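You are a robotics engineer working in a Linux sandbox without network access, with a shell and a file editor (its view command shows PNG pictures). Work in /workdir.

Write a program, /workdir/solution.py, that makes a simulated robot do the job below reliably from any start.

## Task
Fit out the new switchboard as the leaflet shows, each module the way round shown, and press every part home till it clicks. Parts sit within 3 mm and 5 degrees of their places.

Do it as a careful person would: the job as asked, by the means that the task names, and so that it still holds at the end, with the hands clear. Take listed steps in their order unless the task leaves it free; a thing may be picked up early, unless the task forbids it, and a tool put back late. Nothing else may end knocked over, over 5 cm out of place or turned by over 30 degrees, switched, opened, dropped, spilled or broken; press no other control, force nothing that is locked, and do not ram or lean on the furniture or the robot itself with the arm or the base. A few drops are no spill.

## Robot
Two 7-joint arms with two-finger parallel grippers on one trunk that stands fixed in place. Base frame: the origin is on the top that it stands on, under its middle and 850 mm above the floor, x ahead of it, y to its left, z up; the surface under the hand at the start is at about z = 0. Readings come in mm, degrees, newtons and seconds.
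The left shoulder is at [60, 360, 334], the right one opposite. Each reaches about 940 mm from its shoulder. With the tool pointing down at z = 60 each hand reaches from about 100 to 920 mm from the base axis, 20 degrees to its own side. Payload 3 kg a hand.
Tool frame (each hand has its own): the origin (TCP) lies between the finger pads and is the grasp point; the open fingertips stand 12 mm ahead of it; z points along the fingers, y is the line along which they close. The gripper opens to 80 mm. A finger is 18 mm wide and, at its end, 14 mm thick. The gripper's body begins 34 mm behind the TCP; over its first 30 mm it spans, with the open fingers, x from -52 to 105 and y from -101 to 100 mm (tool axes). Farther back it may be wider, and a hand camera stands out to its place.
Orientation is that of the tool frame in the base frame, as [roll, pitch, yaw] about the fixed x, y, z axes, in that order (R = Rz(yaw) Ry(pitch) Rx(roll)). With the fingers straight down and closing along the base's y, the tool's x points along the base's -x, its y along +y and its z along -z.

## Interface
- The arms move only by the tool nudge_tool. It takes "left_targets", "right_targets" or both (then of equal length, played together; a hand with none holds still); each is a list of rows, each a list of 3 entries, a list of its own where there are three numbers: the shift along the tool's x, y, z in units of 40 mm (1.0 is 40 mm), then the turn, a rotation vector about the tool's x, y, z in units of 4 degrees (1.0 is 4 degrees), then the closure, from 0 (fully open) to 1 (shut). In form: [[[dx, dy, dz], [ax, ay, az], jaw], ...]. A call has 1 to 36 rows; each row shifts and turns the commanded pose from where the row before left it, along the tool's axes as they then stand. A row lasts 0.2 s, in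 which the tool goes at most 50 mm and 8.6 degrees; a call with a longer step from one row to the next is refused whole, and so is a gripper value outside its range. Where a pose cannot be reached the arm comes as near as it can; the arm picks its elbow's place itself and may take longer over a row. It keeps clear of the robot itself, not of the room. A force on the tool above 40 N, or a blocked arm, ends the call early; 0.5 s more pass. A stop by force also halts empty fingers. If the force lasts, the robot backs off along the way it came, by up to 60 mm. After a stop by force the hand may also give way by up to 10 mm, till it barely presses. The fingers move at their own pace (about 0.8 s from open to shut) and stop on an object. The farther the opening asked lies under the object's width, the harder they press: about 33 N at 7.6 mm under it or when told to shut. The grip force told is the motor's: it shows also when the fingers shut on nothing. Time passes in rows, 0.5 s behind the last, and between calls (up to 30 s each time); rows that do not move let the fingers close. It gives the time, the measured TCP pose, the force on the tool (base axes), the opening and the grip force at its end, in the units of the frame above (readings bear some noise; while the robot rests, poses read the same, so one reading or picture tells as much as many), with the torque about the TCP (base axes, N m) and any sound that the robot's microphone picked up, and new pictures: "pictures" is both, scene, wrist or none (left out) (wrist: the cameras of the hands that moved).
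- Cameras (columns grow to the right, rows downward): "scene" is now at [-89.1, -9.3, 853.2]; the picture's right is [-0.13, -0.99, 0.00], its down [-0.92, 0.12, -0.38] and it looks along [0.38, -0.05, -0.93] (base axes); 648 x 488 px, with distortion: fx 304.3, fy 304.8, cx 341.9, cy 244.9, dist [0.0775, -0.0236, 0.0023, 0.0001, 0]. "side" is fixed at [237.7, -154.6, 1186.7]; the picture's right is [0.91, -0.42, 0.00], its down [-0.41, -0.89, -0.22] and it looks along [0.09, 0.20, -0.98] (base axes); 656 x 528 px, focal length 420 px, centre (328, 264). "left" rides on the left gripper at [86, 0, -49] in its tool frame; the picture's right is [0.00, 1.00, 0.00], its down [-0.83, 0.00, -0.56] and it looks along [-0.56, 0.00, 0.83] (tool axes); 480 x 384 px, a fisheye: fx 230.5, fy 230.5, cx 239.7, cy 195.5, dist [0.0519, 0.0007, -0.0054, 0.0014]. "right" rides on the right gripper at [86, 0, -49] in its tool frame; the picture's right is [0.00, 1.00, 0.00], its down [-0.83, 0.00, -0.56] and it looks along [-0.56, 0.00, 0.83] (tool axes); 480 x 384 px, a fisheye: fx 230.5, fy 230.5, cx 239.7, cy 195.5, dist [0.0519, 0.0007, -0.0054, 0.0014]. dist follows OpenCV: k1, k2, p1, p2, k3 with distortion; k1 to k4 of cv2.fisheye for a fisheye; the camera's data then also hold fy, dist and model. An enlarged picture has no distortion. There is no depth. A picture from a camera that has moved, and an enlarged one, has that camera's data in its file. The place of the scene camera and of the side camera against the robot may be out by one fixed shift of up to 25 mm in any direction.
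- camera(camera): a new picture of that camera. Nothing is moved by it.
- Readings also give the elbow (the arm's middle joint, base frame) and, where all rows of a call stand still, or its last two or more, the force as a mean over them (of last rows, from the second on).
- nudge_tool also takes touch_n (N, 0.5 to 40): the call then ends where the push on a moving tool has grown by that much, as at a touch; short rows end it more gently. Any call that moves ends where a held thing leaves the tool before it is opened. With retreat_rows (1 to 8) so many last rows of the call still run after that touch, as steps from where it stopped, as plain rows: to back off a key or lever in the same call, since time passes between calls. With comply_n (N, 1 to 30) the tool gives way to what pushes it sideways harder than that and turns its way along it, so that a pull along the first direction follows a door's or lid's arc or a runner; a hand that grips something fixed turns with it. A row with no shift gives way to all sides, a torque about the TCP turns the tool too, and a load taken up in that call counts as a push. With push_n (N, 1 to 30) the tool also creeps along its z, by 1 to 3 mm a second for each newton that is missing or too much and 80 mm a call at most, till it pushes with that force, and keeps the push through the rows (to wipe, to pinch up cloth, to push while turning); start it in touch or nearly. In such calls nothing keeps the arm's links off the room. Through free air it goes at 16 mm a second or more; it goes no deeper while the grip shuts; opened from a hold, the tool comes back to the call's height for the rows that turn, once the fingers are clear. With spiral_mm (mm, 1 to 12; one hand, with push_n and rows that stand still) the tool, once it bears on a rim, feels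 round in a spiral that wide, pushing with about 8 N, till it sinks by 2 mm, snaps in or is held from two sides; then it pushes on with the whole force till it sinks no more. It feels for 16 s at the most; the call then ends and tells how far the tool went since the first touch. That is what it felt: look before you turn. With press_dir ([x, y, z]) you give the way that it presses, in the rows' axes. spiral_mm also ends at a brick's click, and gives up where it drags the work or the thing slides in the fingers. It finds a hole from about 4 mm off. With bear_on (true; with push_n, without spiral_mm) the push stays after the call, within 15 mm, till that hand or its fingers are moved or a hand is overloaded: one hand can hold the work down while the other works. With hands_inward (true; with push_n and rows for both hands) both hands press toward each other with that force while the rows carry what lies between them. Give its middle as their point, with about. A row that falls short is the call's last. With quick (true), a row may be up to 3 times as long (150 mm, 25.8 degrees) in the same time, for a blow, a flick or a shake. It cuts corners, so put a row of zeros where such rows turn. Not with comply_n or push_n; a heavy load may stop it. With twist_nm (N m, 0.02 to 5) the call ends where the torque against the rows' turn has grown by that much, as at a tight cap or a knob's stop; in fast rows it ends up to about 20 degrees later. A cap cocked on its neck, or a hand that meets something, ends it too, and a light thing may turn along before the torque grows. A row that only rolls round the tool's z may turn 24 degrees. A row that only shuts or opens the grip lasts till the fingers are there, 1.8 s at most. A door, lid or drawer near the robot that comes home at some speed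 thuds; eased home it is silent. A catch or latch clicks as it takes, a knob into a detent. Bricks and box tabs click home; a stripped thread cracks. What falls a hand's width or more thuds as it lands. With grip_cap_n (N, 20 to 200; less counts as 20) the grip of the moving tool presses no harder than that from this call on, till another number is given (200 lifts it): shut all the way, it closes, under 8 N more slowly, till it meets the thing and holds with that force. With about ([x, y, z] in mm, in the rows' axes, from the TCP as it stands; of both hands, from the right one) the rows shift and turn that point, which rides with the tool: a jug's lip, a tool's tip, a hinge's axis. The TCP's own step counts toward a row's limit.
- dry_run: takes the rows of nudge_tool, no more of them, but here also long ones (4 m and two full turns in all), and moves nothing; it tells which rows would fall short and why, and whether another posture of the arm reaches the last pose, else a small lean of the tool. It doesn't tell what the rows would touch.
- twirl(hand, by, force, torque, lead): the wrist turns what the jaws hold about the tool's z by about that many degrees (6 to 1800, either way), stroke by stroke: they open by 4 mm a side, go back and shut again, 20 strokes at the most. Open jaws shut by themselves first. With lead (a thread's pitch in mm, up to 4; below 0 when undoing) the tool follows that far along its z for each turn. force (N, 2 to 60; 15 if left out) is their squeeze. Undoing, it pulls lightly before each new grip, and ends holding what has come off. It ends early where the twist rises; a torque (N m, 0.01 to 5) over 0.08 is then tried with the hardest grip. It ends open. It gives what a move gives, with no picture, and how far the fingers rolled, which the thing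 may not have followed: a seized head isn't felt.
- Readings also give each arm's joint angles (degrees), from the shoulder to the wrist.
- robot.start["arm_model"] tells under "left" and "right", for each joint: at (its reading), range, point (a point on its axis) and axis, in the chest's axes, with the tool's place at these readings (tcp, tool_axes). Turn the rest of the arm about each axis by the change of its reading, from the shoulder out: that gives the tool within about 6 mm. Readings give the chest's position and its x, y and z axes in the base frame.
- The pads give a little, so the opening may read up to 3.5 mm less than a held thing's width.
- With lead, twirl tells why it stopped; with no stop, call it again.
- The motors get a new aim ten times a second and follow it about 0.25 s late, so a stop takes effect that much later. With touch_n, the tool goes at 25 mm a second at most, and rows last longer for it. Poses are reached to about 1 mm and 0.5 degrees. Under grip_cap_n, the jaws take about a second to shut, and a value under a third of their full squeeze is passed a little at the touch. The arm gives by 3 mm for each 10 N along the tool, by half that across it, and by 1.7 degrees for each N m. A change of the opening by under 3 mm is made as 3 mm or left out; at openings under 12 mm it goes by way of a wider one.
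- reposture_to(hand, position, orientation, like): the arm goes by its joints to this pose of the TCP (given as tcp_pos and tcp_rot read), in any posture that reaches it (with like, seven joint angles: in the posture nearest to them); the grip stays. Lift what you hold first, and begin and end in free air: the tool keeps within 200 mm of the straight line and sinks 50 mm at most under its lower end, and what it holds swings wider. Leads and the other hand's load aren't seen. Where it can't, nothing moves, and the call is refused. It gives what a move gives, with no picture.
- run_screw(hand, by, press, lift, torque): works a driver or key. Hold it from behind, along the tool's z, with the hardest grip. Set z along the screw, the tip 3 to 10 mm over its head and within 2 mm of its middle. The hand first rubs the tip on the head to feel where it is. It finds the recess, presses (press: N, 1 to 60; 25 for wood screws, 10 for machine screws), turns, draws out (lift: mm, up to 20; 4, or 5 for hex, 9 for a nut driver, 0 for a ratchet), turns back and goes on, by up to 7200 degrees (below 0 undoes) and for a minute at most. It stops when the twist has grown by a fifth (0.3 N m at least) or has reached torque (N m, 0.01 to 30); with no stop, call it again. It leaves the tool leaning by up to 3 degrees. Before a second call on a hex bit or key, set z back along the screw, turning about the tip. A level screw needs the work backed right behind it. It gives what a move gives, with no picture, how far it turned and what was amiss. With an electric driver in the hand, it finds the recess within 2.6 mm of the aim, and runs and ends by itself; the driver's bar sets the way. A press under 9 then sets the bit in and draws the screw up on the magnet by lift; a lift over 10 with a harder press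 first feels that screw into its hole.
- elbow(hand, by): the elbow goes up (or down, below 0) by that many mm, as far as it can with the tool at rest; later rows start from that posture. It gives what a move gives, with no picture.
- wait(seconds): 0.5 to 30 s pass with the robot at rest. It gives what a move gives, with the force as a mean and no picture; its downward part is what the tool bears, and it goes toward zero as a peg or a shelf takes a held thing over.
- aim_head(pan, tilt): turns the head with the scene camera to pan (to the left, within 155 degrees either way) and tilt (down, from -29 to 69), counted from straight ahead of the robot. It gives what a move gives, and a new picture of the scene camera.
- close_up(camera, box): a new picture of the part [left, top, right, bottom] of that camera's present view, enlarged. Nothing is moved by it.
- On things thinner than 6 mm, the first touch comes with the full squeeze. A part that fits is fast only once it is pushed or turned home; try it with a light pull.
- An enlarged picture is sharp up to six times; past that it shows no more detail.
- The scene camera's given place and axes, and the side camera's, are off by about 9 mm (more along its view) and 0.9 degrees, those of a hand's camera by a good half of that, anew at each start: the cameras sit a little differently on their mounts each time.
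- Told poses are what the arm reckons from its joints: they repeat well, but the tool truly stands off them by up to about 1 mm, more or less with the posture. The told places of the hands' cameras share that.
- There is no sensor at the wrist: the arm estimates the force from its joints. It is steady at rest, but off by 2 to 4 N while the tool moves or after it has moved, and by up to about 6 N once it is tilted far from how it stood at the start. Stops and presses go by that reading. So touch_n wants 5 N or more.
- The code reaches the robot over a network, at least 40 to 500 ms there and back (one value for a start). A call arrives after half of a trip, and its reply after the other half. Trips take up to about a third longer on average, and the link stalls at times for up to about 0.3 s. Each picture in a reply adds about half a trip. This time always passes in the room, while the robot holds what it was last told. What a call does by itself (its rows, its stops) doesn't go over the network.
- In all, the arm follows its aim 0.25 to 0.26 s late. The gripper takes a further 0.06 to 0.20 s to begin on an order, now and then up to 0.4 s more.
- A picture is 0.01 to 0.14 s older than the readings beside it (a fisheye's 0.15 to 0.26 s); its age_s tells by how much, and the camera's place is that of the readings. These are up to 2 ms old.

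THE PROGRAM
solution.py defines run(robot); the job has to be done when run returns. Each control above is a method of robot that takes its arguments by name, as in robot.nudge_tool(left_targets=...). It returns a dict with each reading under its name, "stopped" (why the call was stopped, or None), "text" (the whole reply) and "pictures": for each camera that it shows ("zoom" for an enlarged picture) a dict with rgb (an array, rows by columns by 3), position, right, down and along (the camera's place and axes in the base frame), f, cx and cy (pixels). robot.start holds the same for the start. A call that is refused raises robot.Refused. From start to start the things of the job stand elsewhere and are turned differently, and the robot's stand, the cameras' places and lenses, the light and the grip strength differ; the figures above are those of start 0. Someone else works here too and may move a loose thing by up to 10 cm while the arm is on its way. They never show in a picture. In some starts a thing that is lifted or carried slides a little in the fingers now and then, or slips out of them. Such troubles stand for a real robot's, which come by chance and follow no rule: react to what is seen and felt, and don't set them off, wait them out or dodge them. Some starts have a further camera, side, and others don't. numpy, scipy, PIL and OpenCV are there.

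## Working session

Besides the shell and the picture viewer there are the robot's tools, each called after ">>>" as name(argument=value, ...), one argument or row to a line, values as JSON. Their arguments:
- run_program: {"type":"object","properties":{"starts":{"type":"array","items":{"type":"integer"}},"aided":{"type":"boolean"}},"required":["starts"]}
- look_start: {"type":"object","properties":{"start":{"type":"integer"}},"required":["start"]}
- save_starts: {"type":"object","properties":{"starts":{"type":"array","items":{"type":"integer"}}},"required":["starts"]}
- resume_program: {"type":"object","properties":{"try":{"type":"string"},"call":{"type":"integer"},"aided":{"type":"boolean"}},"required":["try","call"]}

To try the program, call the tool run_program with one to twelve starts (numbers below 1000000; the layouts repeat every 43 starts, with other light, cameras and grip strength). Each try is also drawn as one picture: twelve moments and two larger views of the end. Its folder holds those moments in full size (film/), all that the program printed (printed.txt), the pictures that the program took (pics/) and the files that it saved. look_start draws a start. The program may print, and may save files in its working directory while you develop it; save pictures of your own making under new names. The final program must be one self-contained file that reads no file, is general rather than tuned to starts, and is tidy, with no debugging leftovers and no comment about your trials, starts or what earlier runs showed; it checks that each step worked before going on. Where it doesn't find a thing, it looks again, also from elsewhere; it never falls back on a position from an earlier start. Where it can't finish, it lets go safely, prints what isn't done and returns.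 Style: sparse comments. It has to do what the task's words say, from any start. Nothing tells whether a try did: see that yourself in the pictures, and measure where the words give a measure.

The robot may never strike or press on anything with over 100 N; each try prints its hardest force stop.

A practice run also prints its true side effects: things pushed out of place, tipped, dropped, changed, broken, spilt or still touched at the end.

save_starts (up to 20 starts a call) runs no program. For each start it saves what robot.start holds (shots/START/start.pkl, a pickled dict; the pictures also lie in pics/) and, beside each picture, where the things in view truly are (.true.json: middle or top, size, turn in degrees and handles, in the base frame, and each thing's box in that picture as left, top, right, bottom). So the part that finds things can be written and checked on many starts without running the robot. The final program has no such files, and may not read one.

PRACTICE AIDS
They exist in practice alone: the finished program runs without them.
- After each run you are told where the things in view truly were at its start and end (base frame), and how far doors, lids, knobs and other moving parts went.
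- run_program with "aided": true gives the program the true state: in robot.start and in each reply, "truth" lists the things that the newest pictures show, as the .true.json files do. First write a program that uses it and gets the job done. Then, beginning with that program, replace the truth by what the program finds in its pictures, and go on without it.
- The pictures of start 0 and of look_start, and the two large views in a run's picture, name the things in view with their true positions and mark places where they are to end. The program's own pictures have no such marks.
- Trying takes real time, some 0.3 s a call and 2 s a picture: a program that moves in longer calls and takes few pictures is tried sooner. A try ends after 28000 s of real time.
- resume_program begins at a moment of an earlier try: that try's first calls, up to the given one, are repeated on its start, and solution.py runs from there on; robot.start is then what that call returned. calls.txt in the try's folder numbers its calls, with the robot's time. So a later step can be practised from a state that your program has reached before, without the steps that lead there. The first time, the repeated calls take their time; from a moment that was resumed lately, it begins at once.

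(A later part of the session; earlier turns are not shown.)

```bash
cd /workdir && cat sm.py m2.py dev.py e7.py sub.py build.sh; ls runs | tail -30; for s in 10 17; do echo "#### $s"; awk '/===== cover plate/,/===== knob/' runs/027_start$s/log.txt | cut -c1-220 | head -70; done
```

```text
import sys,re,glob
# short summary of logs
for d in sys.argv[1:]:
  for f in sorted(glob.glob(f'/workdir/runs/{d}*/log.txt')):
    L=open(f).read().split('\n');print('#####',f.split('/')[-2],L[-2] if len(L)>1 else '')
    kind='';F=[];held=[];case=[];close=[];ins=[];reach=[]
    for l in L:
        m=re.match('===== (.*) t (.*) call (.*)',l)
        if m: kind=m[1];call=m[3]
        m=re.search(r'press (.*) (NO CLICK|CLICK)',l)
        if m:
            F.append(m[1].split()[-1 if m[2]=='CLICK' and 'NO' not in l else -2].split('/')[-1]+('' if 'NO CLICK' not in l else 'X'))
        m=re.search(r'held \[(.*)\] (\S+) (\S+)',l)
        if m:
            t=[float(x) for x in m[1].split()];held.append(float(m[2]))
            if abs(t[4])>2.5 or abs(t[2])>4 or abs(t[0])>3: print('  ',kind,l[:90])
        m=re.search(r'^case \[(.*)\] (\S+)',l)
        if m: case.append(float(m[2]))
        m=re.search(r'close .* sup (\S+)',l)
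        if m: close.append(float(m[1]))
        m=re.search(r'inspect \[(.*)\] (\S+)',l)
        if m: ins.append(float(m[2]))
        m=re.search(r'reached (\S+) of (\S+)',l)
        if m and float(m[1])-float(m[2])>3.5: print('  ',kind,call,l)
        if re.search('PRINT|Traceback|Error|NO CLICK',l) or ('!' in l and "['heard: snap'] None" not in l): print('  ',kind,call,l[:230])
    r=lambda x:'%.2f-%.2f(%d)'%(min(x),max(x),len(x)) if x else '-'
    print('   forces',*F,'| held',r(held),'case',r(case),'close',r(close),'insp',r(ins),'refused',sum('REFUSED' in l for l in L))
import sys,pickle,cv2,numpy as np
# m2.py cols size raw|ann run:n run:n ...
cols,size,mode=int(sys.argv[1]),int(sys.argv[2]),sys.argv[3];ims=[]
for a in sys.argv[4:]:
    r,ns=a.split(':')
    for n in ns.split(','):
        f='/workdir/runs/%s/v%03d'%(r,int(n))
        im=cv2.imread(f+'.jpg') if mode=='ann' else np.asarray(pickle.load(open(f+'.pkl','rb'))['rgb'])[:,:,::-1]
        im=cv2.resize(im,(size,size),interpolation=cv2.INTER_AREA if size<im.shape[0] else cv2.INTER_CUBIC);cv2.putText(im,r[4:]+':'+n,(3,14),0,.45,(0,255,255),1);ims.append(im)
while len(ims)%cols: ims.append(ims[0]*0)
cv2.imwrite('/workdir/v/a.png',np.vstack([np.hstack(ims[i:i+cols]) for i in range(0,len(ims),cols)]))
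import pickle,glob,sys,time
for f in ('a_head','b_shapes','c_vision'): exec(open(f'/workdir/src/{f}.py').read())
from mont import mont
np.set_printoptions(precision=2,suppress=True,linewidth=200)
def load(f): return pickle.load(open(f+'.pkl','rb'))
def hand_blocks(w):
    return np.array([block(20,15.5,-10,13,y=s*(w/2+7.4)) for s in (1,-1)]+[block(24,33,-40,-8,y=s*(w/2+16)) for s in (1,-1)]+[block(87,202,-100,-33,x=-8.5)],float)
def view_of(p,k):
    return View(p,told_of(p),np.array(k,float),[(pose(p['tcp'],p['R']),hand_blocks(p.get('width',80)))])
def draw(v,items,scale=1,rgb=None,thin=1):
    im=np.clip(v.image,0,255).astype(np.uint8)[:,:,::-1].copy() if rgb is None else rgb[:,:,::-1].copy()
    im=cv2.resize(im,None,fx=scale,fy=scale,interpolation=cv2.INTER_CUBIC)
    for shape,T in items:
        c=Contour(v,shape,T,1)
        if not c.count: continue
        w=c.nearest(c.moves(T),.35)[1]
        for e,wi in zip(v.project(apply(T,shape.edges[c.shown])),w):
            m=e.mean(0);e=(m+(e-m)*.6+.5)*scale-.5
            cv2.line(im,tuple((e[0]*16).astype(int)),tuple((e[1]*16).astype(int)),(0,255,0) if wi>.4 else (255,0,255),1,cv2.LINE_AA,4)
    return im

NAME={'switchboard case':'case','white outlet module':'white outlet','grey outlet module':'grey outlet','black fan knob':'knob','green safety cap':'green cap','orange safety cap':'orange cap'}
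def things(dd): return [(NAME.get(t['name'],t['name']),flat(*t['centre'][:2],t['foot_top_z'][0],t['yaw'])) for t in pickle.load(open(dd+'/truth.pk','rb')) if NAME.get(t['name'],t['name']) in SHAPES]
def vload(run,n,mount=None):
    p=pickle.load(open('/workdir/runs/%s/v%03d.pkl'%(run,n),'rb'));return View(p,told_of(p),p['mount'] if mount is None else mount,p['blockers'])
def told_of(p):
    return p['told'] if 'told' in p else pose(p['position'],Rotation.from_matrix(np.c_[p['right'],p['down'],p['along']]).as_matrix())
_ss=Job.sight_seat
def _bias(self,seat):
    self.case_rough=True;_ss(self,seat);self.case=self.case@flat(1.0,1.3,0);self.case_rough=True
Job.sight_seat=_bias
def run(robot):
    job=restore(robot,'024_start15/state611');job.run()
def sub(f,pairs):
    s=open(f).read()
    for a,b in pairs:
        assert s.count(a)==1,(f,a,s.count(a))
        s=s.replace(a,b)
    open(f,'w').write(s)
#!/bin/bash
cd /workdir; cat src/a_head.py src/b_shapes.py src/c_vision.py src/d_motion.py "$@" > solution.py; python3 -m py_compile solution.py
021_start4
021_start5
021_start9
022_start0
023_start10
023_start11
023_start12
023_start13
023_start4
023_start5
023_start6
023_start7
024_start0
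024_start10
024_start14
024_start15
024_start16
024_start3
024_start6
024_start8
025_start15
026_start15
027_start10
027_start17
027_start18
027_start19
027_start2
027_start20
027_start21
027_start22
#### 10
===== cover plate t 635.1 call 423
[v035] [v036] [v037] calib [  2.91   1.72  12.38   0.41  -0.09  -0.1  252.54  10.65 145.38] [0.55, 0.63, 0.58] 0.3535612283337129
[v038] [v039] close cover plate [ 283.04 -382.47   16.  ] -82.5 sup 0.79 ev 91 cost 225 hold 0
  lower end [ 0.11 -0.31  0.4 ] [-0.1  1.3  0.8]
  gripped 16.6 36.5
REFUSED [ -9.  -9.   2. 166. 161.  -7.  94.] [ 288. -427.  116.]
REFUSED [ -5.  -9.   5. 168. 147.  -7. 114.] [ 287. -427.  115.]
  -- over t 762.4 call 489
[v040] held [ 2.48  0.23  0.04 -0.27  2.64  0.33] 0.83 0.83
case [0.91 0.11 0.27] 0.46
  lower end [ 0.  -0.4  0.4] [-0.7  1.   1.8]
  reached 7.6 of 7.2
  -- placed t 769.9 call 495
[v041] inspect [-0.02  0.47  5.46  0.07  2.81 -0.23] 0.87
case [-0.83  0.23 -0.1 ] 0.4
PRINT install: the case is not where it was
[v042] find case [(array([247.89,  11.32,  -3.7 ]), 145, 0.18), (array([248.03,  11.51,  -3.55]), -35, -0.1), (array([289.68, -17.39,   6.29]), -35, 0.03), (array([283.23, -13.77,  -3.9 ]), 145, -0.18)]
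[v043] find case [(array([255.78,  10.77,   1.6 ]), 145, 0.2), (array([244.57,  13.07,  -7.63]), -35, -0.12), (array([281.42, -12.35,  -7.89]), -36, 0.01), (array([284.88, -14.28,   4.14]), 145, -0.13)]
[v044] find case [(array([ 371.57, -103.62,   -6.84]), -35, -0.21), (array([ 378.  , -104.8 ,    8.23]), 143, -0.23)]
[v045] find case [(array([253.15,  11.56,   1.15]), 145, 0.27), (array([242.  ,   5.7 ,  -7.51]), -36, -0.16), (array([229.01,  19.48,  -5.24]), 146, -0.07), (array([237.79,  24.69,   4.28]), -37, -0.14)]
[v046] find case [(array([251.15,   8.01,   1.53]), 146, 0.21), (array([250.05,  10.68,   2.78]), -35, -0.11), (array([284.51, -18.63,   5.47]), -35, 0.1), (array([288.07, -14.15,  -1.88]), 145, -0.1)]
[v047] find case [(array([252.37,  11.31,  -1.15]), 145, 0.24), (array([247.22,  10.45,  -1.28]), -35, -0.14), (array([291.74, -17.39,   8.6 ]), -35, 0.04), (array([286.35, -13.4 ,  -1.39]), 145, -0.18)]
[v048] find case []
[v049] find case [(array([251.8 ,  11.1 ,  -0.68]), 145, 0.32), (array([255.18,  10.45,   3.59]), -35, -0.18), (array([228.82,  18.  ,  -6.6 ]), 146, -0.05), (array([239.87,  26.74,   6.46]), -36, -0.11)]
[v050] find case [(array([260.39,   4.62,  11.34]), 145, 0.22), (array([244.14,  13.08,  -8.34]), -35, -0.12), (array([281.76, -12.38,  -6.78]), -35, 0.02), (array([291.01, -14.18,   4.11]), 145, -0.17)]
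[v051] find case [(array([246.91,  14.7 ,  -6.48]), 145, 0.25), (array([262.61,   4.89,  12.08]), -35, -0.09), (array([276.86,  -4.23, -15.48]), -36, 0.02), (array([287.68, -10.98,   4.66]), 145, -0.08)]
[v052] find case [(array([ 386.91, -359.75,   -2.65]), 7, -0.39), (array([ 382.88, -358.53,   -4.27]), -173, -0.38), (array([ 353.13, -104.19,    2.02]), -35, -0.11), (array([ 360.43, -111.35,   17.46]), 144, -0.17)]
[v053] find case [(array([252.46,  11.17,   0.28]), 145, 0.26), (array([251.52,   7.8 ,   3.01]), -34, -0.19), (array([234.18,  17.88,   0.54]), 146, -0.11), (array([234.01,  24.  ,   0.52]), -37, -0.17)]
PRINT install: the case is nowhere to be seen
[v054] find case [(array([247.85,  11.86,  -3.92]), 145, 0.18), (array([247.96,  12.06,  -3.87]), -35, -0.1), (array([281.96, -18.55,  -1.44]), -36, 0.02), (array([283.47, -13.38,  -3.95]), 145, -0.19)]
[v055] find case [(array([255.9 ,  10.71,   1.46]), 145, 0.22), (array([244.62,  12.86,  -7.85]), -35, -0.11), (array([282.4 , -12.77,  -7.24]), -35, 0.0), (array([279.41, -12.17,  -9.43]), 145, -0.17)]
[v056] find case [(array([ 358.25, -101.17,   -3.25]), -55, -0.22), (array([356.  , -99.43,  -4.83]), 124, -0.24)]
[v057] find case [(array([249.95,   9.94,  -1.79]), 145, 0.28), (array([241.98,   6.03,  -7.61]), -36, -0.15), (array([228.95,  19.65,  -5.38]), 146, -0.07), (array([235.69,  23.72,   2.12]), -37, -0.14)]
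[v058] find case [(array([242.12,  10.95,  -7.62]), 144, 0.18), (array([250.78,   8.57,   1.18]), -35, -0.11), (array([284.79, -18.34,   5.83]), -35, 0.09), (array([287.89, -13.93,  -1.69]), 144, -0.1)]
[v059] find case [(array([252.62,  11.68,  -1.39]), 145, 0.23), (array([247.58,  10.85,  -1.51]), -35, -0.15), (array([291.84, -16.96,   8.05]), -35, 0.04), (array([286.51, -13.01,  -1.7 ]), 145, -0.17)]
[v060] find case []
[v061] find case [(array([256.34,  20.02,   7.29]), 144, 0.21), (array([242.29,   3.72,  -7.16]), -35, -0.18), (array([226.86,  16.39,  -8.73]), 146, -0.05), (array([239.51,  27.3 ,   6.83]), -37, -0.13)]
[v062] find case [(array([253.64,  11.27,   1.29]), 145, 0.21), (array([242.85,  13.43,  -9.02]), -35, -0.12), (array([286.9 , -17.15,   3.15]), -34, 0.03), (array([290.07, -13.82,   3.93]), 145, -0.17)]
[v063] find case [(array([256.24,   5.83,   5.63]), 145, 0.23), (array([262.56,   4.69,  12.42]), -35, -0.1), (array([275.07,  -3.49, -17.4 ]), -36, 0.02), (array([287.16, -10.73,   4.54]), 145, -0.07)]
[v064] find case [(array([ 366.5 , -115.71,   12.1 ]), -53, -0.16), (array([ 365.06, -114.71,   13.45]), 127, -0.22)]
[v065] find case [(array([252.11,  11.27,   0.43]), 145, 0.26), (array([249.92,   6.98,   1.78]), -35, -0.21), (array([230.59,  20.63,  -4.45]), 146, -0.11), (array([232.93,  24.2 ,   0.25]), -37, -0.17)]
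PRINT install: the case is nowhere to be seen
[v066] find case [(array([247.99,  11.58,  -3.8 ]), 145, 0.17), (array([248.35,  11.87,  -3.48]), -35, -0.1), (array([290.08, -17.28,   6.43]), -35, 0.03), (array([284.2 , -13.59,  -3.3 ]), 145, -0.19)]
[v067] find case [(array([255.76,  11.18,   1.69]), 145, 0.23), (array([244.42,  13.44,  -7.48]), -35, -0.11), (array([283.41, -17.27,  -0.05]), -34, 0.04), (array([279.27, -11.86,  -8.87]), 145, -0.16)]
[v068] find case [(array([ 364.52, -112.84,   10.11]), -54, -0.22), (array([ 356.12, -100.58,  -12.74]), 124, -0.23)]
[v069] find case [(array([255.79,  16.93,   6.48]), 143, 0.26), (array([241.47,   5.65,  -8.23]), -36, -0.14), (array([223.23,  15.34, -11.4 ]), 144, -0.03), (array([237.76,  24.5 ,   3.79]), -37, -0.14)]
[v070] find case [(array([252.43,  14.42,   1.97]), 145, 0.21), (array([250.96,   8.04,   1.71]), -35, -0.11), (array([284.52, -19.03,   5.85]), -35, 0.1), (array([287.58, -14.63,  -1.97]), 145, -0.11)]
[v071] find case [(array([252.55,  11.64,  -1.05]), 145, 0.23), (array([252.1 ,  11.54,  -1.85]), -35, -0.14), (array([291.59, -17.14,   8.31]), -35, 0.04), (array([286.37, -13.  ,  -1.51]), 145, -0.17)]
[v072] find case [(array([ 372.72, -105.5 ,    1.57]), -49, -0.15), (array([ 370.46, -101.21,    5.18]), 129, -0.19)]
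[v073] find case [(array([251.4 ,  10.87,  -0.91]), 145, 0.32), (array([254.9 ,  10.35,   3.49]), -35, -0.19), (array([228.92,  18.13,  -6.66]), 146, -0.05), (array([239.62,  26.91,   6.59]), -37, -0.12)]
[v074] find case [(array([259.94,   5.1 ,  11.22]), 145, 0.22), (array([248.72,   8.6 ,  -1.15]), -34, -0.11), (array([286.39, -17.04,   2.56]), -34, 0.03), (array([292.47, -16.49,  15.4 ]), 145, -0.13)]
[v075] find case [(array([256.4 ,   5.63,   5.41]), 145, 0.24), (array([262.08,   4.82,  11.88]), -35, -0.08), (array([290.72, -18.68,   6.01]), -35, 0.04), (array([272.62,  -0.82, -23.65]), 145, -0.13)]
[v076] find case [(array([ 355.61, -105.25,   -4.47]), -58, -0.2), (array([ 352.75, -107.11,   -2.25]), 123, -0.21)]
[v077] find case [(array([252.35,  11.2 ,   0.18]), 145, 0.26), (array([251.27,   7.66,   2.7 ]), -34, -0.18), (array([230.87,  20.23,  -4.9 ]), 146, -0.11), (array([233.7 ,  23.79,   0.25]), -37, -0.16)]
PRINT install: the case is nowhere to be seen
[v078] find case [(array([248.58,  11.99,  -3.85]), 145, 0.16), (array([248.45,  12.09,  -3.98]), -35, -0.1), (array([290.86, -17.17,   6.5 ]), -35, 0.03), (array([284.1 , -13.45,  -3.94]), 145, -0.18)]
[v079] find case [(array([255.63,  11.23,   1.5 ]), 145, 0.21), (array([244.64,  13.31,  -7.38]), -35, -0.11), (array([282.79, -17.07,  -0.73]), -34, 0.04), (array([280.08, -12.03,  -8.34]), 145, -0.16)]
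[v080] find case [(array([ 366.26, -109.72,    9.26]), -53, -0.2), (array([ 368.39, -114.5 ,   17.27]), 126, -0.24)]
[v081] find case [(array([249.91,   9.78,  -1.78]), 145, 0.27), (array([240.83,   5.09,  -8.72]), -36, -0.15), (array([230.1 ,  20.13,  -4.37]), 146, -0.07), (array([237.79,  24.58,   4.07]), -37, -0.14)]
[v082] find case [(array([249.06,   8.16,   1.08]), 145, 0.2), (array([249.98,  10.98,   2.79]), -35, -0.1), (array([284.81, -18.28,   5.75]), -35, 0.09), (array([284.76, -18.09,   1.61]), 145, -0.18)]
[v083] find case [(array([252.75,  11.43,  -1.01]), 145, 0.23), (array([252.34,  11.3 ,  -1.89]), -35, -0.14), (array([292.36, -17.31,   8.84]), -35, 0.04), (array([286.53, -13.15,  -1.65]), 145, -0.17)]
[v084] find case [(array([370.59, -98.29,  -8.3 ]), -54, -0.15), (array([ 370.41, -103.8 ,   20.29]), 128, -0.21)]
[v085] find case [(array([256.73,  19.31,   6.87]), 144, 0.21), (array([255.37,  10.28,   3.43]), -35, -0.18), (array([228.87,  17.52,  -7.21]), 146, -0.05), (array([240.02,  26.58,   6.33]), -36, -0.13)]
[v086] find case [(array([254.41,  11.35,   0.84]), 145, 0.21), (array([243.87,  13.13,  -8.32]), -35, -0.13), (array([285.82, -16.92,   1.48]), -34, 0.03), (array([291.31, -14.55,   4.84]), 145, -0.18)]
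[v087] find case [(array([250.67,   9.32,   2.06]), 146, 0.26), (array([262.11,   5.09,  12.04]), -35, -0.1), (array([279.41,  -9.15, -10.27]), -35, -0.01), (array([287.49, -10.65,   4.7 ]), 145, -0.07)]
[v088] find case [(array([ 353.82, -104.63,    3.11]), -35, -0.08), (array([ 364.83, -114.08,   17.29]), 143, -0.12), (array([ 386.59, -364.99,  -24.07]), 5, -0.39), (array([ 379.87, -353.57,   -9.58]), -175, -0.41)]
[v089] find case [(array([252.37,  11.31,   0.38]), 145, 0.26), (array([251.27,   7.68,   2.83]), -34, -0.18), (array([231.22,  22.94,  -2.05]), 143, -0.1), (array([233.58,  23.85,   0.27]), -37, -0.16)]
PRINT install: the case is nowhere to be seen
[v090] find case [(array([248.18,  11.57,  -3.62]), 145, 0.17), (array([256.88,   7.13,   5.39]), -35, -0.16), (array([290.96, -17.52,   7.28]), -34, 0.03), (array([283.84, -13.59,  -3.45]), 145, -0.18)]
[v091] find case [(array([255.91,  10.92,   1.4 ]), 145, 0.21), (array([244.26,  13.07,  -8.08]), -35, -0.12), (array([283.95, -17.56,  -0.12]), -34, 0.04), (array([279.64, -12.09,  -9.55]), 145, -0.16)]
#### 17
===== cover plate t 665.1 call 469
[v039] [v040] [v041] calib [  2.9   -1.1    6.86   0.33   0.2    0.06 240.27 -12.11 142.17] [0.63, 0.66, 0.65] 0.44718645668863394
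[v042] [v043] close cover plate [ 290.93 -350.71   16.  ] 82.9 sup 0.84 ev 101 cost 287 hold 0
  lower end [ 0.35 -0.03  0.  ] [-0.3  0.3  0.5]
  gripped 16.7 29.5
  -- over t 773.1 call 527
[v044] held [-0.41  0.23 -0.38  0.02  0.23  0.2 ] 0.89 0.89
case [1.12 0.52 0.01] 0.54
[v045] held [-0.37  0.34 -0.39  0.08  0.25  0.26] 0.9 0.9
case [-1.98 -0.62 -0.49] 0.48
  lower end [ 0.2  -0.1   1.36] [-0.3  0.4  0.3]
  reached 8.8 of 7.4
[v046] held [-0.46  0.3  -0.45  0.03  0.75  0.22] 0.88 0.89
case [1.32 0.61 1.02] 0.52
  lower end [-0.44  0.32  1.88] [0.5 0.3 4.5]
  reached 9.5 of 7.6
[v047] held [-0.47  0.32 -0.44  0.05  0.8   0.26] 0.89 0.89
case [-0.1   0.02 -0.49] 0.51
  lower end [ 0.1  -0.    0.38] [-0.7  0.1  2.8]
  reached 7.9 of 7.6
  -- placed t 790.3 call 545
[v048] inspect [ 1.06  0.43  5.8   0.16  2.84 -0.42] 0.8
case [-0.24  0.22 -0.26] 0.46
  lower end [-0.13 -0.06  8.29] [0.2 0.6 1.6]
  press 6.3/0 6.1/9 5.9/12 5.8/15 5.8/23 5.7/27 5.6/35 NO CLICK
  lower end [-0.13  0.34  8.19] [-0.6  0.2  2.2]
   ! FORCE 564 stopped in row 1 (right hand): the force on the tool passed its limit at 40 N (the readings are from after the stop); the commanded pose is now the measured one
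  press 6.2/0 6.1/12 NO CLICK
PRINT install: the cover plate has not clicked home
  -- placed t 812.5 call 568
[v049] inspect [ 2.45 -1.67  6.65 -0.67 -0.31  0.14] 0.42
case [ 0.36 -1.6  -0.02] 0.49
  lower end [-0.03 -0.04  8.19] [ 0.1 -0.4  3.1]
  press 6.2/1 6.2/4 6.1/11 6.0/16 5.8/19 5.7/22 5.6/29 5.5/32 NO CLICK
  lower end [ 0.27 -0.04  8.29] [-1.2  0.1  1.2]
  press 6.3/0 6.3/3 6.2/10 6.1/14 5.9/20 5.8/24 5.8/27 5.3/34 5.2/36 NO CLICK
PRINT install: the cover plate has not clicked home
  -- placed t 848.7 call 602
[v050] inspect [ 0.54 -1.15  5.68  0.39  2.65 -0.17] 0.76
case [ 0.1  -0.86 -0.07] 0.49
  lower end [ 0.03 -0.08  8.29] [-0.5  0.4  3.3]
  press 6.3/1 6.3/4 6.1/11 6.0/14 5.9/22 5.8/24 5.4/30 NO CLICK
  lower end [0.23 0.02 8.09] [0.1 0.7 4.4]
   ! FORCE 630 stopped in row 1 (right hand): the force on the tool passed its limit at 42 N (the readings are from after the stop); the commanded pose is now the measured one
  press 6.1/1 6.1/3 5.9/10 5.8/14 5.8/17 5.6/24 5.8/27 5.7/31 NO CLICK
PRINT install: the cover plate has not clicked home
  -- placed t 880.0 call 634
[v051] inspect [ 1.57 -1.35  5.65 -0.37  1.01  0.16] 0.48
case [-0.45 -0.6   0.1 ] 0.5
  lower end [0.29 0.03 7.99] [0.1 1.2 2.7]
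  press 6.0/0 6.0/3 5.9/10 5.8/14 5.6/21 5.6/24 5.3/31 NO CLICK
  lower end [-0.31 -0.47  8.09] [-0.7 -0.2  1.9]
  press 6.1/1 6.1/4 6.0/10 5.9/14 5.8/18 5.6/25 5.6/28 5.5/35 NO CLICK
PRINT install: the cover plate has not clicked home
  -- placed t 909.8 call 665
[v052] inspect [ 1.32 -1.03  5.86  0.58  2.51 -0.16] 0.79
case [ 0.24 -0.33  0.08] 0.53
  lower end [ 0.07 -0.47  8.29] [0.1 1.4 2.9]
  press 6.3/1 6.2/4 6.1/11 6.0/15 5.9/18 5.6/25 5.5/29 5.4/36 NO CLICK
  lower end [0.57 0.43 7.99] [-0.6  1.3  1.4]
   ! FORCE 694 stopped in row 1 (right hand): the force on the tool passed its limit at 41 N (the readings are from after the stop); the commanded pose is now the measured one
  press 6.0/0 5.9/5 5.8/10 5.8/13 5.7/19 5.6/23 5.5/30 5.4/34 NO CLICK
PRINT install: the cover plate has not clicked home
  -- placed t 942.3 call 698
[v053] inspect [ 1.75 -2.45  4.31  0.54  0.56 -0.13] 0.48
case [-0.17 -1.89  0.03] 0.51
  lower end [-0.03 -0.05  8.09] [-1.1 -0.3  2.9]
  press 6.1/1 6.1/4 5.9/10 5.8/14 5.7/18 5.6/24 5.6/28 5.5/32 NO CLICK
  lower end [ 0.27 -0.15  7.99] [0.1 1.1 2.2]
  press 6.0/1 6.0/4 5.9/11 5.8/15 5.7/21 5.6/25 5.5/29 5.5/36 NO CLICK
```

```bash
cd /workdir && for d in runs/024_start* runs/027_start* runs/023_start*; do echo "#### $d"; awk '/===== cover plate/,/===== knob/' $d/log.txt | grep -E "close|held|case|lower end|reached|inspect|press" | cut -c1-200 | head -14; done
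```

```text
#### runs/024_start0
[v039] [v040] close cover plate [ 297.44 -447.78   16.  ] -95.1 sup 0.81 ev 81 cost 114 hold 180
  lower end [ 0.24 -0.29  0.2 ] [ 0.9 -0.6  0. ]
[v041] held [ 0.14  0.23 -0.2  -0.01  0.01 -0.07] 0.81 0.81
case [0.73 0.47 0.01] 0.64
  lower end [-0.18  0.56 -0.1 ] [ 0.8 -0.2 -0.8]
  reached 7.1 of 7.2
[v042] inspect [ 0.03 -0.29  1.92 -0.1   0.09 -0.23] 0.83
case [ 0.06 -0.22  0.01] 0.65
  lower end [-0.3  -0.22  3.59] [ 0.1 -0.1  1.2]
  press 1.6/2 1.4/7 1.3/10 1.3/14 1.1/20 -0.0/20 CLICK
#### runs/024_start10
[v039] [v040] close cover plate [ 283.31 -382.43   16.  ] 97.5 sup 0.88 ev 84 cost 73 hold 180
  lower end [-0.07  0.04 -0.3 ] [ 0.  -0.8  0.7]
[v041] held [-0.15 -0.03  1.97  0.3  -3.18  0.27] 0.8 0.8
case [0.48 0.4  0.03] 0.62
  lower end [ 0.02 -0.    0.52] [0.3 0.5 2.7]
  reached 6.0 of 5.5
[v042] inspect [ 0.41  0.07  7.56 -0.    0.66  0.2 ] 0.41
case [-0.32 -0.03 -0.03] 0.58
  lower end [-0.13  0.17 10.69] [-0.6  0.3  1.9]
  press 8.7/2 8.6/4 8.5/10 8.4/14 8.3/20 8.2/23 8.1/25 8.0/32 7.9/35 NO CLICK
  lower end [-0.03 -0.33 10.49] [ 0.8 -0.2  1. ]
  press 8.5/1 8.5/4 8.4/10 8.3/13 8.2/16 8.1/22 8.0/25 7.9/30 7.9/34 NO CLICK
  lower end [-0.55 -0.29  7.31] [-0.1  0.8  0.2]
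[v043] inspect [ 1.87 -0.28 -0.65 -0.54  0.06 -0.37] 0.39
#### runs/024_start14
[v039] [v040] close cover plate [ 275.16 -387.6    16.  ] 87.5 sup 0.86 ev 89 cost 90 hold 180
  lower end [-0.26  0.56  0.2 ] [ 1.2 -1.8  1.2]
[v041] held [-0.7   0.11  0.29 -0.01  0.21  0.08] 0.89 0.89
case [0.21 0.29 0.03] 0.65
  lower end [ 0.51 -0.23 -0.03] [-0.5  1.3  0.5]
  reached 6.7 of 6.7
[v042] inspect [ 0.75 -0.13  1.22 -0.    0.32 -0.21] 0.82
case [-0.24  0.08 -0.06] 0.61
  lower end [0.67 0.23 3.79] [0.1 0.3 3.1]
  press 1.8/2 1.6/9 1.5/14 1.4/18 0.5/24 CLICK
#### runs/024_start15
[v040] [v041] close cover plate [ 301.02 -381.49   16.  ] 90.1 sup 0.87 ev 92 cost 119 hold 180
  lower end [ 0.42 -0.41  0.3 ] [-0.6  0.7  0.7]
[v042] held [ 0.31  0.32 -0.1  -0.22 -0.09  0.18] 0.9 0.9
case [ 0.5   0.95 -0.02] 0.66
  lower end [ 0.34  0.5  -0.11] [-0.9 -0.3  0.6]
  reached 7.0 of 7.1
[v043] inspect [ 1.44 -0.07  2.   -0.01  0.18 -0.21] 0.83
case [ 0.34  0.3  -0.09] 0.65
  lower end [ 0.46 -0.46  3.59] [-1.7 -0.7  9. ]
  press 1.6/9 1.5/14 1.5/17 1.4/20 0.4/22 CLICK
#### runs/024_start16
[v039] [v040] close cover plate [ 348.37 -350.98   16.  ] -100.4 sup 0.65 ev 45 cost 89 hold 180
  lower end [ 0.05 -0.46 -0.4 ] [0.3 0.3 1.8]
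[v041] held [-0.15  0.06 -0.06  0.34  0.28 -0.02] 0.85 0.85
case [0.84 0.39 0.22] 0.51
  lower end [-0.47  0.08  0.26] [ 1.8 -0.1  0.8]
  reached 7.4 of 7.1
[v042] inspect [ 0.01 -0.17  2.12 -0.04  0.3  -0.69] 0.88
case [-0.48 -0.4  -0.1 ] 0.69
  lower end [0.54 0.9  3.49] [0.4 0.5 2.5]
  press 1.5/2 1.3/7 1.3/9 1.2/12 1.1/17 1.0/20 0.2/22 CLICK
#### runs/024_start3
[v038] [v039] close cover plate [ 287.74 -333.51   16.  ] 100.3 sup 0.83 ev 85 cost 71 hold 180
  lower end [-0.2   0.28  0.1 ] [1.5 0.5 0.4]
[v040] held [ 0.4   0.02  0.03 -0.13  0.14 -0.35] 0.89 0.89
case [ 0.44 -0.82  0.04] 0.63
  lower end [-0.18  0.34  1.28] [1.2 0.9 3.7]
  reached 8.3 of 7.0
[v041] held [-0.15  0.02  0.01  0.12  0.44 -0.43] 0.87 0.87
case [ 0.62 -0.07 -0.01] 0.64
  lower end [-0.57  0.09  0.33] [1.1 0.  0. ]
  reached 7.4 of 7.1
[v042] inspect [0.11 0.23 1.63 0.09 0.13 0.1 ] 0.83
case [-0.5   0.23  0.01] 0.63
  lower end [0.31 0.05 3.29] [ 0.7 -0.2  0.9]
  press 1.3/1 1.2/3 1.1/10 1.0/12 0.9/18 -0.2/19 CLICK
#### runs/024_start6
[v039] [v040] close cover plate [ 305.84 -392.41   16.  ] -86.6 sup 0.83 ev 83 cost 107 hold 180
  lower end [-0.08  0.14  0.1 ] [-0.4 -1.6  0.5]
[v041] held [-0.27  0.31 -0.3   0.18 -0.16 -0.25] 0.88 0.88
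case [ 0.42 -0.36 -0.02] 0.6
  lower end [-0.22  0.45 -0.23] [ 0.4 -1.7 -0.5]
  reached 7.1 of 7.3
[v042] inspect [-0.06 -0.04  1.76 -0.04  0.18  0.07] 0.85
case [-0.23 -0.03  0.08] 0.65
  lower end [-0.09  0.28  3.29] [ 1.3 -0.5 -1.3]
  press 1.3/-2 1.2/3 1.0/9 0.9/13 0.4/14 CLICK
#### runs/024_start8
[v038] [v039] close cover plate [ 314.37 -396.37   16.  ] -89.9 sup 0.52 ev 25 cost 138 hold 180
  lower end [-0.08  0.07 -0.2 ] [ 0.8 -2.1  2. ]
[v040] held [ 1.51  0.02  0.14 -0.02 -2.03  0.1 ] 0.92 0.95
case [-0.26  0.05  0.09] 0.72
  lower end [-0.03 -0.07 -0.01] [ 0.9 -1.6  0.2]
  reached 7.2 of 7.2
[v041] inspect [-0.17 -0.09  1.93 -0.06  0.07 -0.6 ] 0.85
case [-0.07 -0.02  0.03] 0.7
  lower end [-0.19  0.24  3.99] [ 1.3 -2.   2.5]
  press 2.0/2 1.8/6 1.6/15 0.3/15 CLICK
#### runs/027_start10
[v038] [v039] close cover plate [ 283.04 -382.47   16.  ] -82.5 sup 0.79 ev 91 cost 225 hold 0
  lower end [ 0.11 -0.31  0.4 ] [-0.1  1.3  0.8]
[v040] held [ 2.48  0.23  0.04 -0.27  2.64  0.33] 0.83 0.83
case [0.91 0.11 0.27] 0.46
  lower end [ 0.  -0.4  0.4] [-0.7  1.   1.8]
  reached 7.6 of 7.2
[v041] inspect [-0.02  0.47  5.46  0.07  2.81 -0.23] 0.87
case [-0.83  0.23 -0.1 ] 0.4
PRINT install: the case is not where it was
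[v042] find case [(array([247.89,  11.32,  -3.7 ]), 145, 0.18), (array([248.03,  11.51,  -3.55]), -35, -0.1), (array([289.68, -17.39,   6.29]), -35, 0.03), (array([283.23, -13.77,  -3.9 ]), 145, -0.18
[v043] find case [(array([255.78,  10.77,   1.6 ]), 145, 0.2), (array([244.57,  13.07,  -7.63]), -35, -0.12), (array([281.42, -12.35,  -7.89]), -36, 0.01), (array([284.88, -14.28,   4.14]), 145, -0.13
[v044] find case [(array([ 371.57, -103.62,   -6.84]), -35, -0.21), (array([ 378.  , -104.8 ,    8.23]), 143, -0.23)]
[v045] find case [(array([253.15,  11.56,   1.15]), 145, 0.27), (array([242.  ,   5.7 ,  -7.51]), -36, -0.16), (array([229.01,  19.48,  -5.24]), 146, -0.07), (array([237.79,  24.69,   4.28]), -37, -0.
[v046] find case [(array([251.15,   8.01,   1.53]), 146, 0.21), (array([250.05,  10.68,   2.78]), -35, -0.11), (array([284.51, -18.63,   5.47]), -35, 0.1), (array([288.07, -14.15,  -1.88]), 145, -0.1)
#### runs/027_start17
[v042] [v043] close cover plate [ 290.93 -350.71   16.  ] 82.9 sup 0.84 ev 101 cost 287 hold 0
  lower end [ 0.35 -0.03  0.  ] [-0.3  0.3  0.5]
[v044] held [-0.41  0.23 -0.38  0.02  0.23  0.2 ] 0.89 0.89
case [1.12 0.52 0.01] 0.54
[v045] held [-0.37  0.34 -0.39  0.08  0.25  0.26] 0.9 0.9
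case [-1.98 -0.62 -0.49] 0.48
  lower end [ 0.2  -0.1   1.36] [-0.3  0.4  0.3]
  reached 8.8 of 7.4
[v046] held [-0.46  0.3  -0.45  0.03  0.75  0.22] 0.88 0.89
case [1.32 0.61 1.02] 0.52
  lower end [-0.44  0.32  1.88] [0.5 0.3 4.5]
  reached 9.5 of 7.6
[v047] held [-0.47  0.32 -0.44  0.05  0.8   0.26] 0.89 0.89
case [-0.1   0.02 -0.49] 0.51
#### runs/027_start18
[v038] [v039] close cover plate [ 315.7 -387.6   16. ] -83.4 sup 0.44 ev 11 cost 130 hold 0
[v040] [v041] close cover plate [ 316.26 -386.54   16.  ] -83.3 sup 0.73 ev 57 cost 130 hold 0
[v042] close cover plate [ 316.08 -386.88   16.  ] 96.7 sup 0.63 ev 48 cost 130 hold 0
  lower end [-0.42  0.37 -0.1 ] [ 0.9  1.4 -0.2]
[v043] held [ 1.36 -0.14  1.66  0.52  6.28  0.35] 0.82 0.82
case [-0.34  0.76  0.31] 0.45
  lower end [-0.21  0.14 -0.11] [ 2.2  1.  -0.5]
  reached 6.0 of 6.1
[v044] inspect [ 1.07  0.71  1.41 -0.19 -0.03 -0.05] 0.59
case [ 0.64  0.4  -0.22] 0.46
  lower end [0.6  0.   3.29] [-0.9  2.  -1.3]
  press 1.3/-1 1.2/2 1.1/7 1.0/10 0.9/14 -0.1/17 CLICK
#### runs/027_start19
[v040] [v041] close cover plate [ 263.75 -269.12   16.  ] -80.5 sup 0.83 ev 97 cost 264 hold 0
  lower end [ 0.51 -0.3   0.4 ] [-2.6  1.1  0.3]
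[v042] held [-0.15  0.13  0.32  0.21  0.21  0.22] 0.85 0.85
case [ 1.11  0.66 -0.53] 0.46
  lower end [0.47 0.03 0.27] [-1.9  0.6  1.6]
  reached 7.0 of 6.7
[v043] inspect [-1.3  -0.59  1.64 -0.21  0.06  0.25] 0.64
case [0.47 0.37 0.48] 0.46
  lower end [0.07 0.02 3.79] [-2.4 -1.8  1.4]
  press 1.8/-0 1.8/2 1.6/7 1.5/11 1.4/16 1.3/19 0.3/20 CLICK
#### runs/027_start2
[v039] close cover plate [ 250.66 -337.72   16.  ] 83.8 sup 0.91 ev 114 cost 455 hold 180
  lower end [-0.16 -0.12  0.6 ] [-0.6 -1.2 -0.9]
[v040] held [ 0.34  0.1   0.13 -0.24  0.   -0.15] 0.89 0.89
case [0.62 0.5  0.24] 0.56
  lower end [ 0.16 -0.01  1.2 ] [-0.7 -1.8  2.6]
  reached 10.1 of 8.9
[v041] inspect [-0.1   0.12  2.23 -0.1  -0.   -0.2 ] 0.72
case [0.06 0.32 0.43] 0.5
  lower end [-0.11  0.54  3.69] [-0.5 -0.9  0.8]
  press 1.7/0 1.6/3 1.5/8 1.4/11 1.3/16 1.2/20 0.4/21 CLICK
#### runs/027_start20
#### runs/027_start21
[v039] [v040] close cover plate [ 285.28 -393.45   16.  ] -90.9 sup 0.84 ev 92 cost 328 hold 0
  lower end [0.21 0.04 0.3 ] [-1.3 -1.3  1.7]
[v041] held [ 0.66  0.21  0.13 -0.01  0.24 -0.09] 0.8 0.8
case [-1.43 -0.59  0.29] 0.56
[v042] held [ 0.67  0.25  0.14  0.02  0.26 -0.08] 0.81 0.81
case [0.65 0.66 0.17] 0.63
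  lower end [ 0.29  0.61 -0.24] [-1.1  0.1  1. ]
  reached 6.7 of 6.9
[v043] inspect [ 0.37 -0.02  1.97  0.04  0.19 -0.14] 0.66
case [ 0.    0.05 -0.32] 0.54
  lower end [ 0.72 -0.35  5.39] [-1.5 -0.9  0.5]
  press 3.4/-1 2.6/-1 0.9/-1 0.7/5 0.6/8 0.7/11 0.5/17 -0.5/18 CLICK
#### runs/027_start22
[v038] [v039] close cover plate [ 292.05 -379.56   16.  ] -103.4 sup 0.89 ev 107 cost 271 hold 0
  lower end [ 1.3  -0.27 -0.5 ] [-0.9 -1.   2.3]
[v040] held [-0.23 -0.25  0.22  0.08 -0.05  0.24] 0.83 0.83
case [-0.74  0.86  0.21] 0.52
  lower end [ 0.2   0.27 -0.11] [1.2 0.2 1.1]
  reached 6.7 of 6.8
[v041] inspect [-0.47 -0.26  1.84 -0.18 -0.16  0.12] 0.59
case [-0.08  0.03 -0.1 ] 0.53
  lower end [0.34 0.79 3.89] [ 0.3 -0.6  1.7]
  press 1.9/-0 1.8/3 1.7/7 1.6/9 1.5/14 0.5/15 CLICK
#### runs/023_start10
#### runs/023_start11
[v047] [v048] close cover plate [ 250.15 -392.16   16.  ] 90.3 sup 0.82 ev 85 cost 173 hold 180
  lower end [ 0.   -0.44 -0.1 ] [-0.4  0.7  1.3]
[v049] held [ 0.5  -0.09 -0.29 -0.15  0.02 -0.16] 0.95 0.95
case [-0.1  -0.01  0.02] 0.67
  lower end [-0.3  -0.31  1.3 ] [-1.   0.6  5.7]
  reached 9.1 of 7.8
[v050] inspect [ 0.49 -0.49 -0.25  0.79  0.25 -0.07] 0.56
  lower end [-0.41 -0.2  10.09] [ 0.3 -0.3  2.7]
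  press 8.1/1 8.0/4 7.9/11 7.8/14 7.8/20 7.7/23 7.7/26 7.6/32 NO CLICK
  lower end [ 0.49  0.1  10.09] [-1.4 -0.2  2.7]
  press 8.1/2 8.1/4 8.0/11 7.9/15 7.8/21 7.7/25 7.7/31 7.5/34 NO CLICK
[v051] inspect [ 0.47 -0.91 -0.03  1.08  0.28 -0.08] 0.53
  lower end [-0.12 -0.19  7.15] [-0.6  1.5  2.1]
[v052] inspect [ 0.33 -0.5  -0.25  0.65  0.21 -0.07] 0.53
#### runs/023_start12
[v053] [v054] close cover plate [ 298.59 -396.22   16.  ] 92.8 sup 0.69 ev 57 cost 94 hold 180
  lower end [-0.66  0.37  0.1 ] [-0.1  3.4 -1. ]
[v055] held [-0.75  0.19  0.22 -0.03 -0.22  0.11] 0.79 0.79
case [0.48 0.04 0.01] 0.59
  lower end [-0.19  0.52 -0.33] [ 1.2  1.6 -1.3]
  reached 7.0 of 7.3
[v056] inspect [ 0.27 -0.08  2.02 -0.04 -0.14  0.02] 0.79
  lower end [-0.11  0.23  3.79] [0.2 1.9 2.1]
  press 1.8/3 1.7/8 1.6/11 1.5/14 0.4/19 CLICK
[v057] inspect [ 0.35  0.76  0.05 -0.15  0.05  0.03] 0.76
#### runs/023_start13
[v049] [v050] close cover plate [ 342.95 -393.94   16.  ] -86.6 sup 0.86 ev 104 cost 146 hold 0
  lower end [ 0.62 -0.24  0.1 ] [ 2.1 -1.1  0.7]
[v051] held [-0.08  0.3  -0.12  0.17  0.11 -0.15] 0.89 0.89
case [ 0.9  -0.15  0.11] 0.5
  lower end [0.07 0.04 0.18] [ 0.7 -0.6 -0.9]
  reached 7.8 of 7.6
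[v052] inspect [-0.46 -0.08  1.77  0.11  0.02  0.13] 0.69
  lower end [-0.22  0.4   3.89] [ 1.3 -0.2  0.2]
  press 1.9/1 1.7/7 1.6/10 1.5/13 0.5/16 CLICK
[v053] inspect [-1.24 -0.76  0.92  0.25  0.08  0.15] 0.55
#### runs/023_start4
[v048] [v049] close cover plate [ 272.88 -358.47   16.  ] -69.7 sup 0.91 ev 100 cost 73 hold 180
  lower end [0.08 0.17 0.1 ] [2.9 1.4 0.5]
[v050] held [-0.13 -0.07 -0.   -0.03 -0.11  0.28] 0.88 0.88
case [0.55 0.36 0.04] 0.68
  lower end [ 0.06 -0.36 -0.22] [1.5 0.5 1. ]
  reached 7.3 of 7.5
[v051] inspect [-0.26  0.11  1.82  0.07  0.   -0.06] 0.83
  lower end [-0.16 -0.97  3.59] [ 0.6 -0.5  0.9]
  press 1.6/0 1.6/3 1.4/8 1.3/11 1.2/18 0.2/18 CLICK
[v052] inspect [-0.03  0.02  0.55  0.1   0.24 -0.22] 0.71
#### runs/023_start5
[v047] [v048] close cover plate [ 346.92 -391.86   16.  ] 88.1 sup 0.93 ev 104 cost 103 hold 180
  lower end [ 0.07 -0.16 -0.1 ] [-0.8  0.8  1.2]
[v049] held [-0.7   0.29 -0.12 -0.04  0.2  -0.  ] 0.85 0.85
case [ 0.5   0.37 -0.16] 0.63
  lower end [ 0.03 -0.81 -0.13] [-0.4  0.8  1.2]
  reached 7.5 of 7.7
[v050] inspect [-0.26 -0.07  1.39 -0.06  0.07  0.15] 0.86
  lower end [0.48 0.29 3.59] [-0.5  0.6  1.7]
  press 1.6/0 1.6/2 1.4/8 1.3/11 0.4/15 CLICK
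[v051] inspect [ 0.04 -0.14  0.84 -0.05 -0.01  0.18] 0.71
#### runs/023_start6
#### runs/023_start7
[v047] [v048] close cover plate [ 283.73 -330.27   16.  ] -92.8 sup 0.88 ev 95 cost 84 hold 180
  lower end [-0.1   0.12 -0.2 ] [ 1.2 -0.9  0.7]
[v049] held [-0.58  0.13 -0.05  0.04  0.13  0.1 ] 0.77 0.77
case [0.36 0.26 0.1 ] 0.55
  lower end [-0.22  0.1  -0.02] [-0.2  0.2  0.5]
  reached 7.6 of 7.6
[v050] inspect [-0.07 -0.21  1.52 -0.15  0.12 -0.17] 0.8
  lower end [-0.09 -0.21  3.69] [ 0.4  1.8 -0.4]
  press 1.7/0 1.6/4 1.4/10 1.3/15 1.2/19 0.2/26 CLICK
[v051] inspect [-0.09 -0.8   0.19 -0.06  0.01 -0.17] 0.78
```

```bash
cd /workdir && head -12 runs/027_start22/log.txt | cut -c1-900; awk '/===== knob/,0' runs/027_start22/log.txt | grep -v REFUSED | cut -c1-200 | head -20; ls runs/027_start22 runs/027_start20 | grep -v "^v0\|^state" | tr '\n' ' '; cat runs/027_start20/printed.txt | head; awk '/===== blue bell/,0' runs/027_start20/log.txt | cut -c1-200 | head -14; cat truth.py; ls shots | tr '\n' ' '
```

```text
===== black rocker t 0.0 call 0
[v001] find case [(array([276.02,  19.74,  -8.68]), -46, 0.66), (array([275.95,  19.74,  -8.78]), 134, 0.38), (array([246.85,  50.99,  -7.74]), 134, 0.2), (array([246.66,  51.07,  -7.89]), -46, 0.18)]
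[v002] [v003] [v004] calib [ -0.47   6.6   -2.81  -0.49  -0.06  -0.01 270.59  20.82 -46.45] [0.69, 0.84, 0.76] 0.364302704718306
[v005] [v006] [v007] [('black rocker', [239.0, 415.0], -90, 0.61), ('red lamp rocker', [239.0, 374.0], -90, 0.6), ('green cap', [379.0, 395.0], -89, 0.52), ('grey outlet', [305.0, 401.0], 16, 0.49), ('black rocker', [240.0, 255.0], -90, 0.64), ('black rocker', [239.0, 335.0], -90, 0.62), ('blue bell push', [240.0, 215.0], -90, 0.57), ('fan regulator', [313.0, 316.0], -90, 0.63), ('white outlet', [306.0, 231.0], -5, 0.53), ('orange cap', [379.0, 236.0], -90, 0.52), ('blank module', [239.0, 295.0], -90, 0.75)]
[v008] close black rocker [238.55 255.12   4.  ] -89.9 sup 0.82 ev 41 cost 177 hold 90
  lower end [-0.15  0.28 -0.2 ] [-1.3  1.8 -0.6]
  gripped 21.1 37.3
  -- over t 101.8 call 58
[v009] held [ 0.71 -0.08 -0.33 -0.01  0.04  0.03] 0.8 0.81
case [-0.46  0.18  0.07] 0.83
  lower end [-0.2  -0.03  0.69] [-0.6  0.6  3.2]
  reached 14.0 of 13.3
===== knob t 746.3 call 508
ESCAPE
ESCAPE
ESCAPE
ESCAPE
PRINT install: the left arm finds no way to [201. 391.  70.]
ESCAPE
ESCAPE
ESCAPE
ESCAPE
PRINT install: the left arm finds no way to [201. 391.  70.]
ESCAPE
ESCAPE
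ESCAPE
ESCAPE
PRINT install: the left arm finds no way to [201. 391.  70.]
ESCAPE
ESCAPE
ESCAPE
ESCAPE
runs/027_start20: adopt.txt calls.txt film film.png joints.txt log.txt pics printed.txt solution.py v100.jpg v100.pkl v101.jpg v101.pkl v102.jpg v102.pkl v103.jpg v103.pkl v104.jpg v104.pkl v105.jpg v105.pkl v106.jpg v106.pkl v107.jpg v107.pkl v108.jpg v108.pkl v109.jpg v109.pkl v110.jpg v110.pkl v111.jpg v111.pkl v112.jpg v112.pkl v113.jpg v113.pkl v114.jpg v114.pkl v115.jpg v115.pkl v116.jpg v116.pkl v117.jpg v117.pkl v118.jpg v118.pkl v119.jpg v119.pkl v120.jpg v120.pkl v121.jpg v121.pkl v122.jpg v122.pkl  runs/027_start22: adopt.txt calls.txt film film.png joints.txt log.txt pics printed.txt solution.py install: the part slipped out of the fingers
install: no blue bell push is to be seen within reach
install: no blue bell push is to be seen within reach
install: no blue bell push is to be seen within reach
install: no blue bell push is to be seen within reach
install: no blue bell push is to be seen within reach
install: no blue bell push is to be seen within reach
Not fitted: blue bell push, blank module, fan regulator, white outlet, black rocker, red lamp rocker, grey outlet, cover plate, knob, green cap, orange cap
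===== blue bell push t 176.7 call 124
[v014] close blue bell push [230.71 206.16   4.  ] -87.4 sup 0.79 ev 36 cost 120 hold 90
  lower end [-0.11  0.14  0.2 ] [-0.4  0.1 -0.5]
  gripped 21.1 34.0
PRINT install: the part slipped out of the fingers
[v015] [v016] [v017] [v018] [v019] [v020] [v021] [v022] [v023] [v024] [v025] [v026] [v027] [v028] [v029] [v030] [v031] [v032] PRINT install: no blue bell push is to be seen within reach
[v033] [v034] [v035] [v036] [v037] [v038] [v039] [v040] [v041] [v042] [v043] [v044] [v045] [v046] [v047] [v048] [v049] [v050] PRINT install: no blue bell push is to be seen within reach
[v051] [v052] [v053] [v054] [v055] [v056] [v057] [v058] [v059] [v060] [v061] [v062] [v063] [v064] [v065] [v066] [v067] [v068] PRINT install: no blue bell push is to be seen within reach
[v069] [v070] [v071] [v072] [v073] [v074] [v075] [v076] [v077] [v078] [v079] [v080] [v081] [v082] [v083] [v084] [v085] [v086] PRINT install: no blue bell push is to be seen within reach
[v087] [v088] [v089] [v090] [v091] [v092] [v093] [v094] [v095] [v096] [v097] [v098] [v099] [v100] [v101] [v102] [v103] [v104] PRINT install: no blue bell push is to be seen within reach
[v105] [v106] [v107] [v108] [v109] [v110] [v111] [v112] [v113] [v114] [v115] [v116] [v117] [v118] [v119] [v120] [v121] [v122] PRINT install: no blue bell push is to be seen within reach
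PRINT Not fitted: blue bell push, blank module, fan regulator, white outlet, black rocker, red lamp rocker, grey outlet, cover plate, knob, green cap, orange cap
END calls 728
import pickle,json,glob,numpy as np
def truth(i):
    T={}
    for f in glob.glob(f'/workdir/shots/{i}/pics/*.true.json'):
        for t in json.load(open(f))['things']:
            if 'size' in t: T[(t['name'],tuple(t['centre']))]=t
    return list(T.values())
0 1 10 11 12 13 14 15 16 17 18 19 2 20 21 22 23 24 25 26 27 28 29 3 4 5 6 7 8 9 
```

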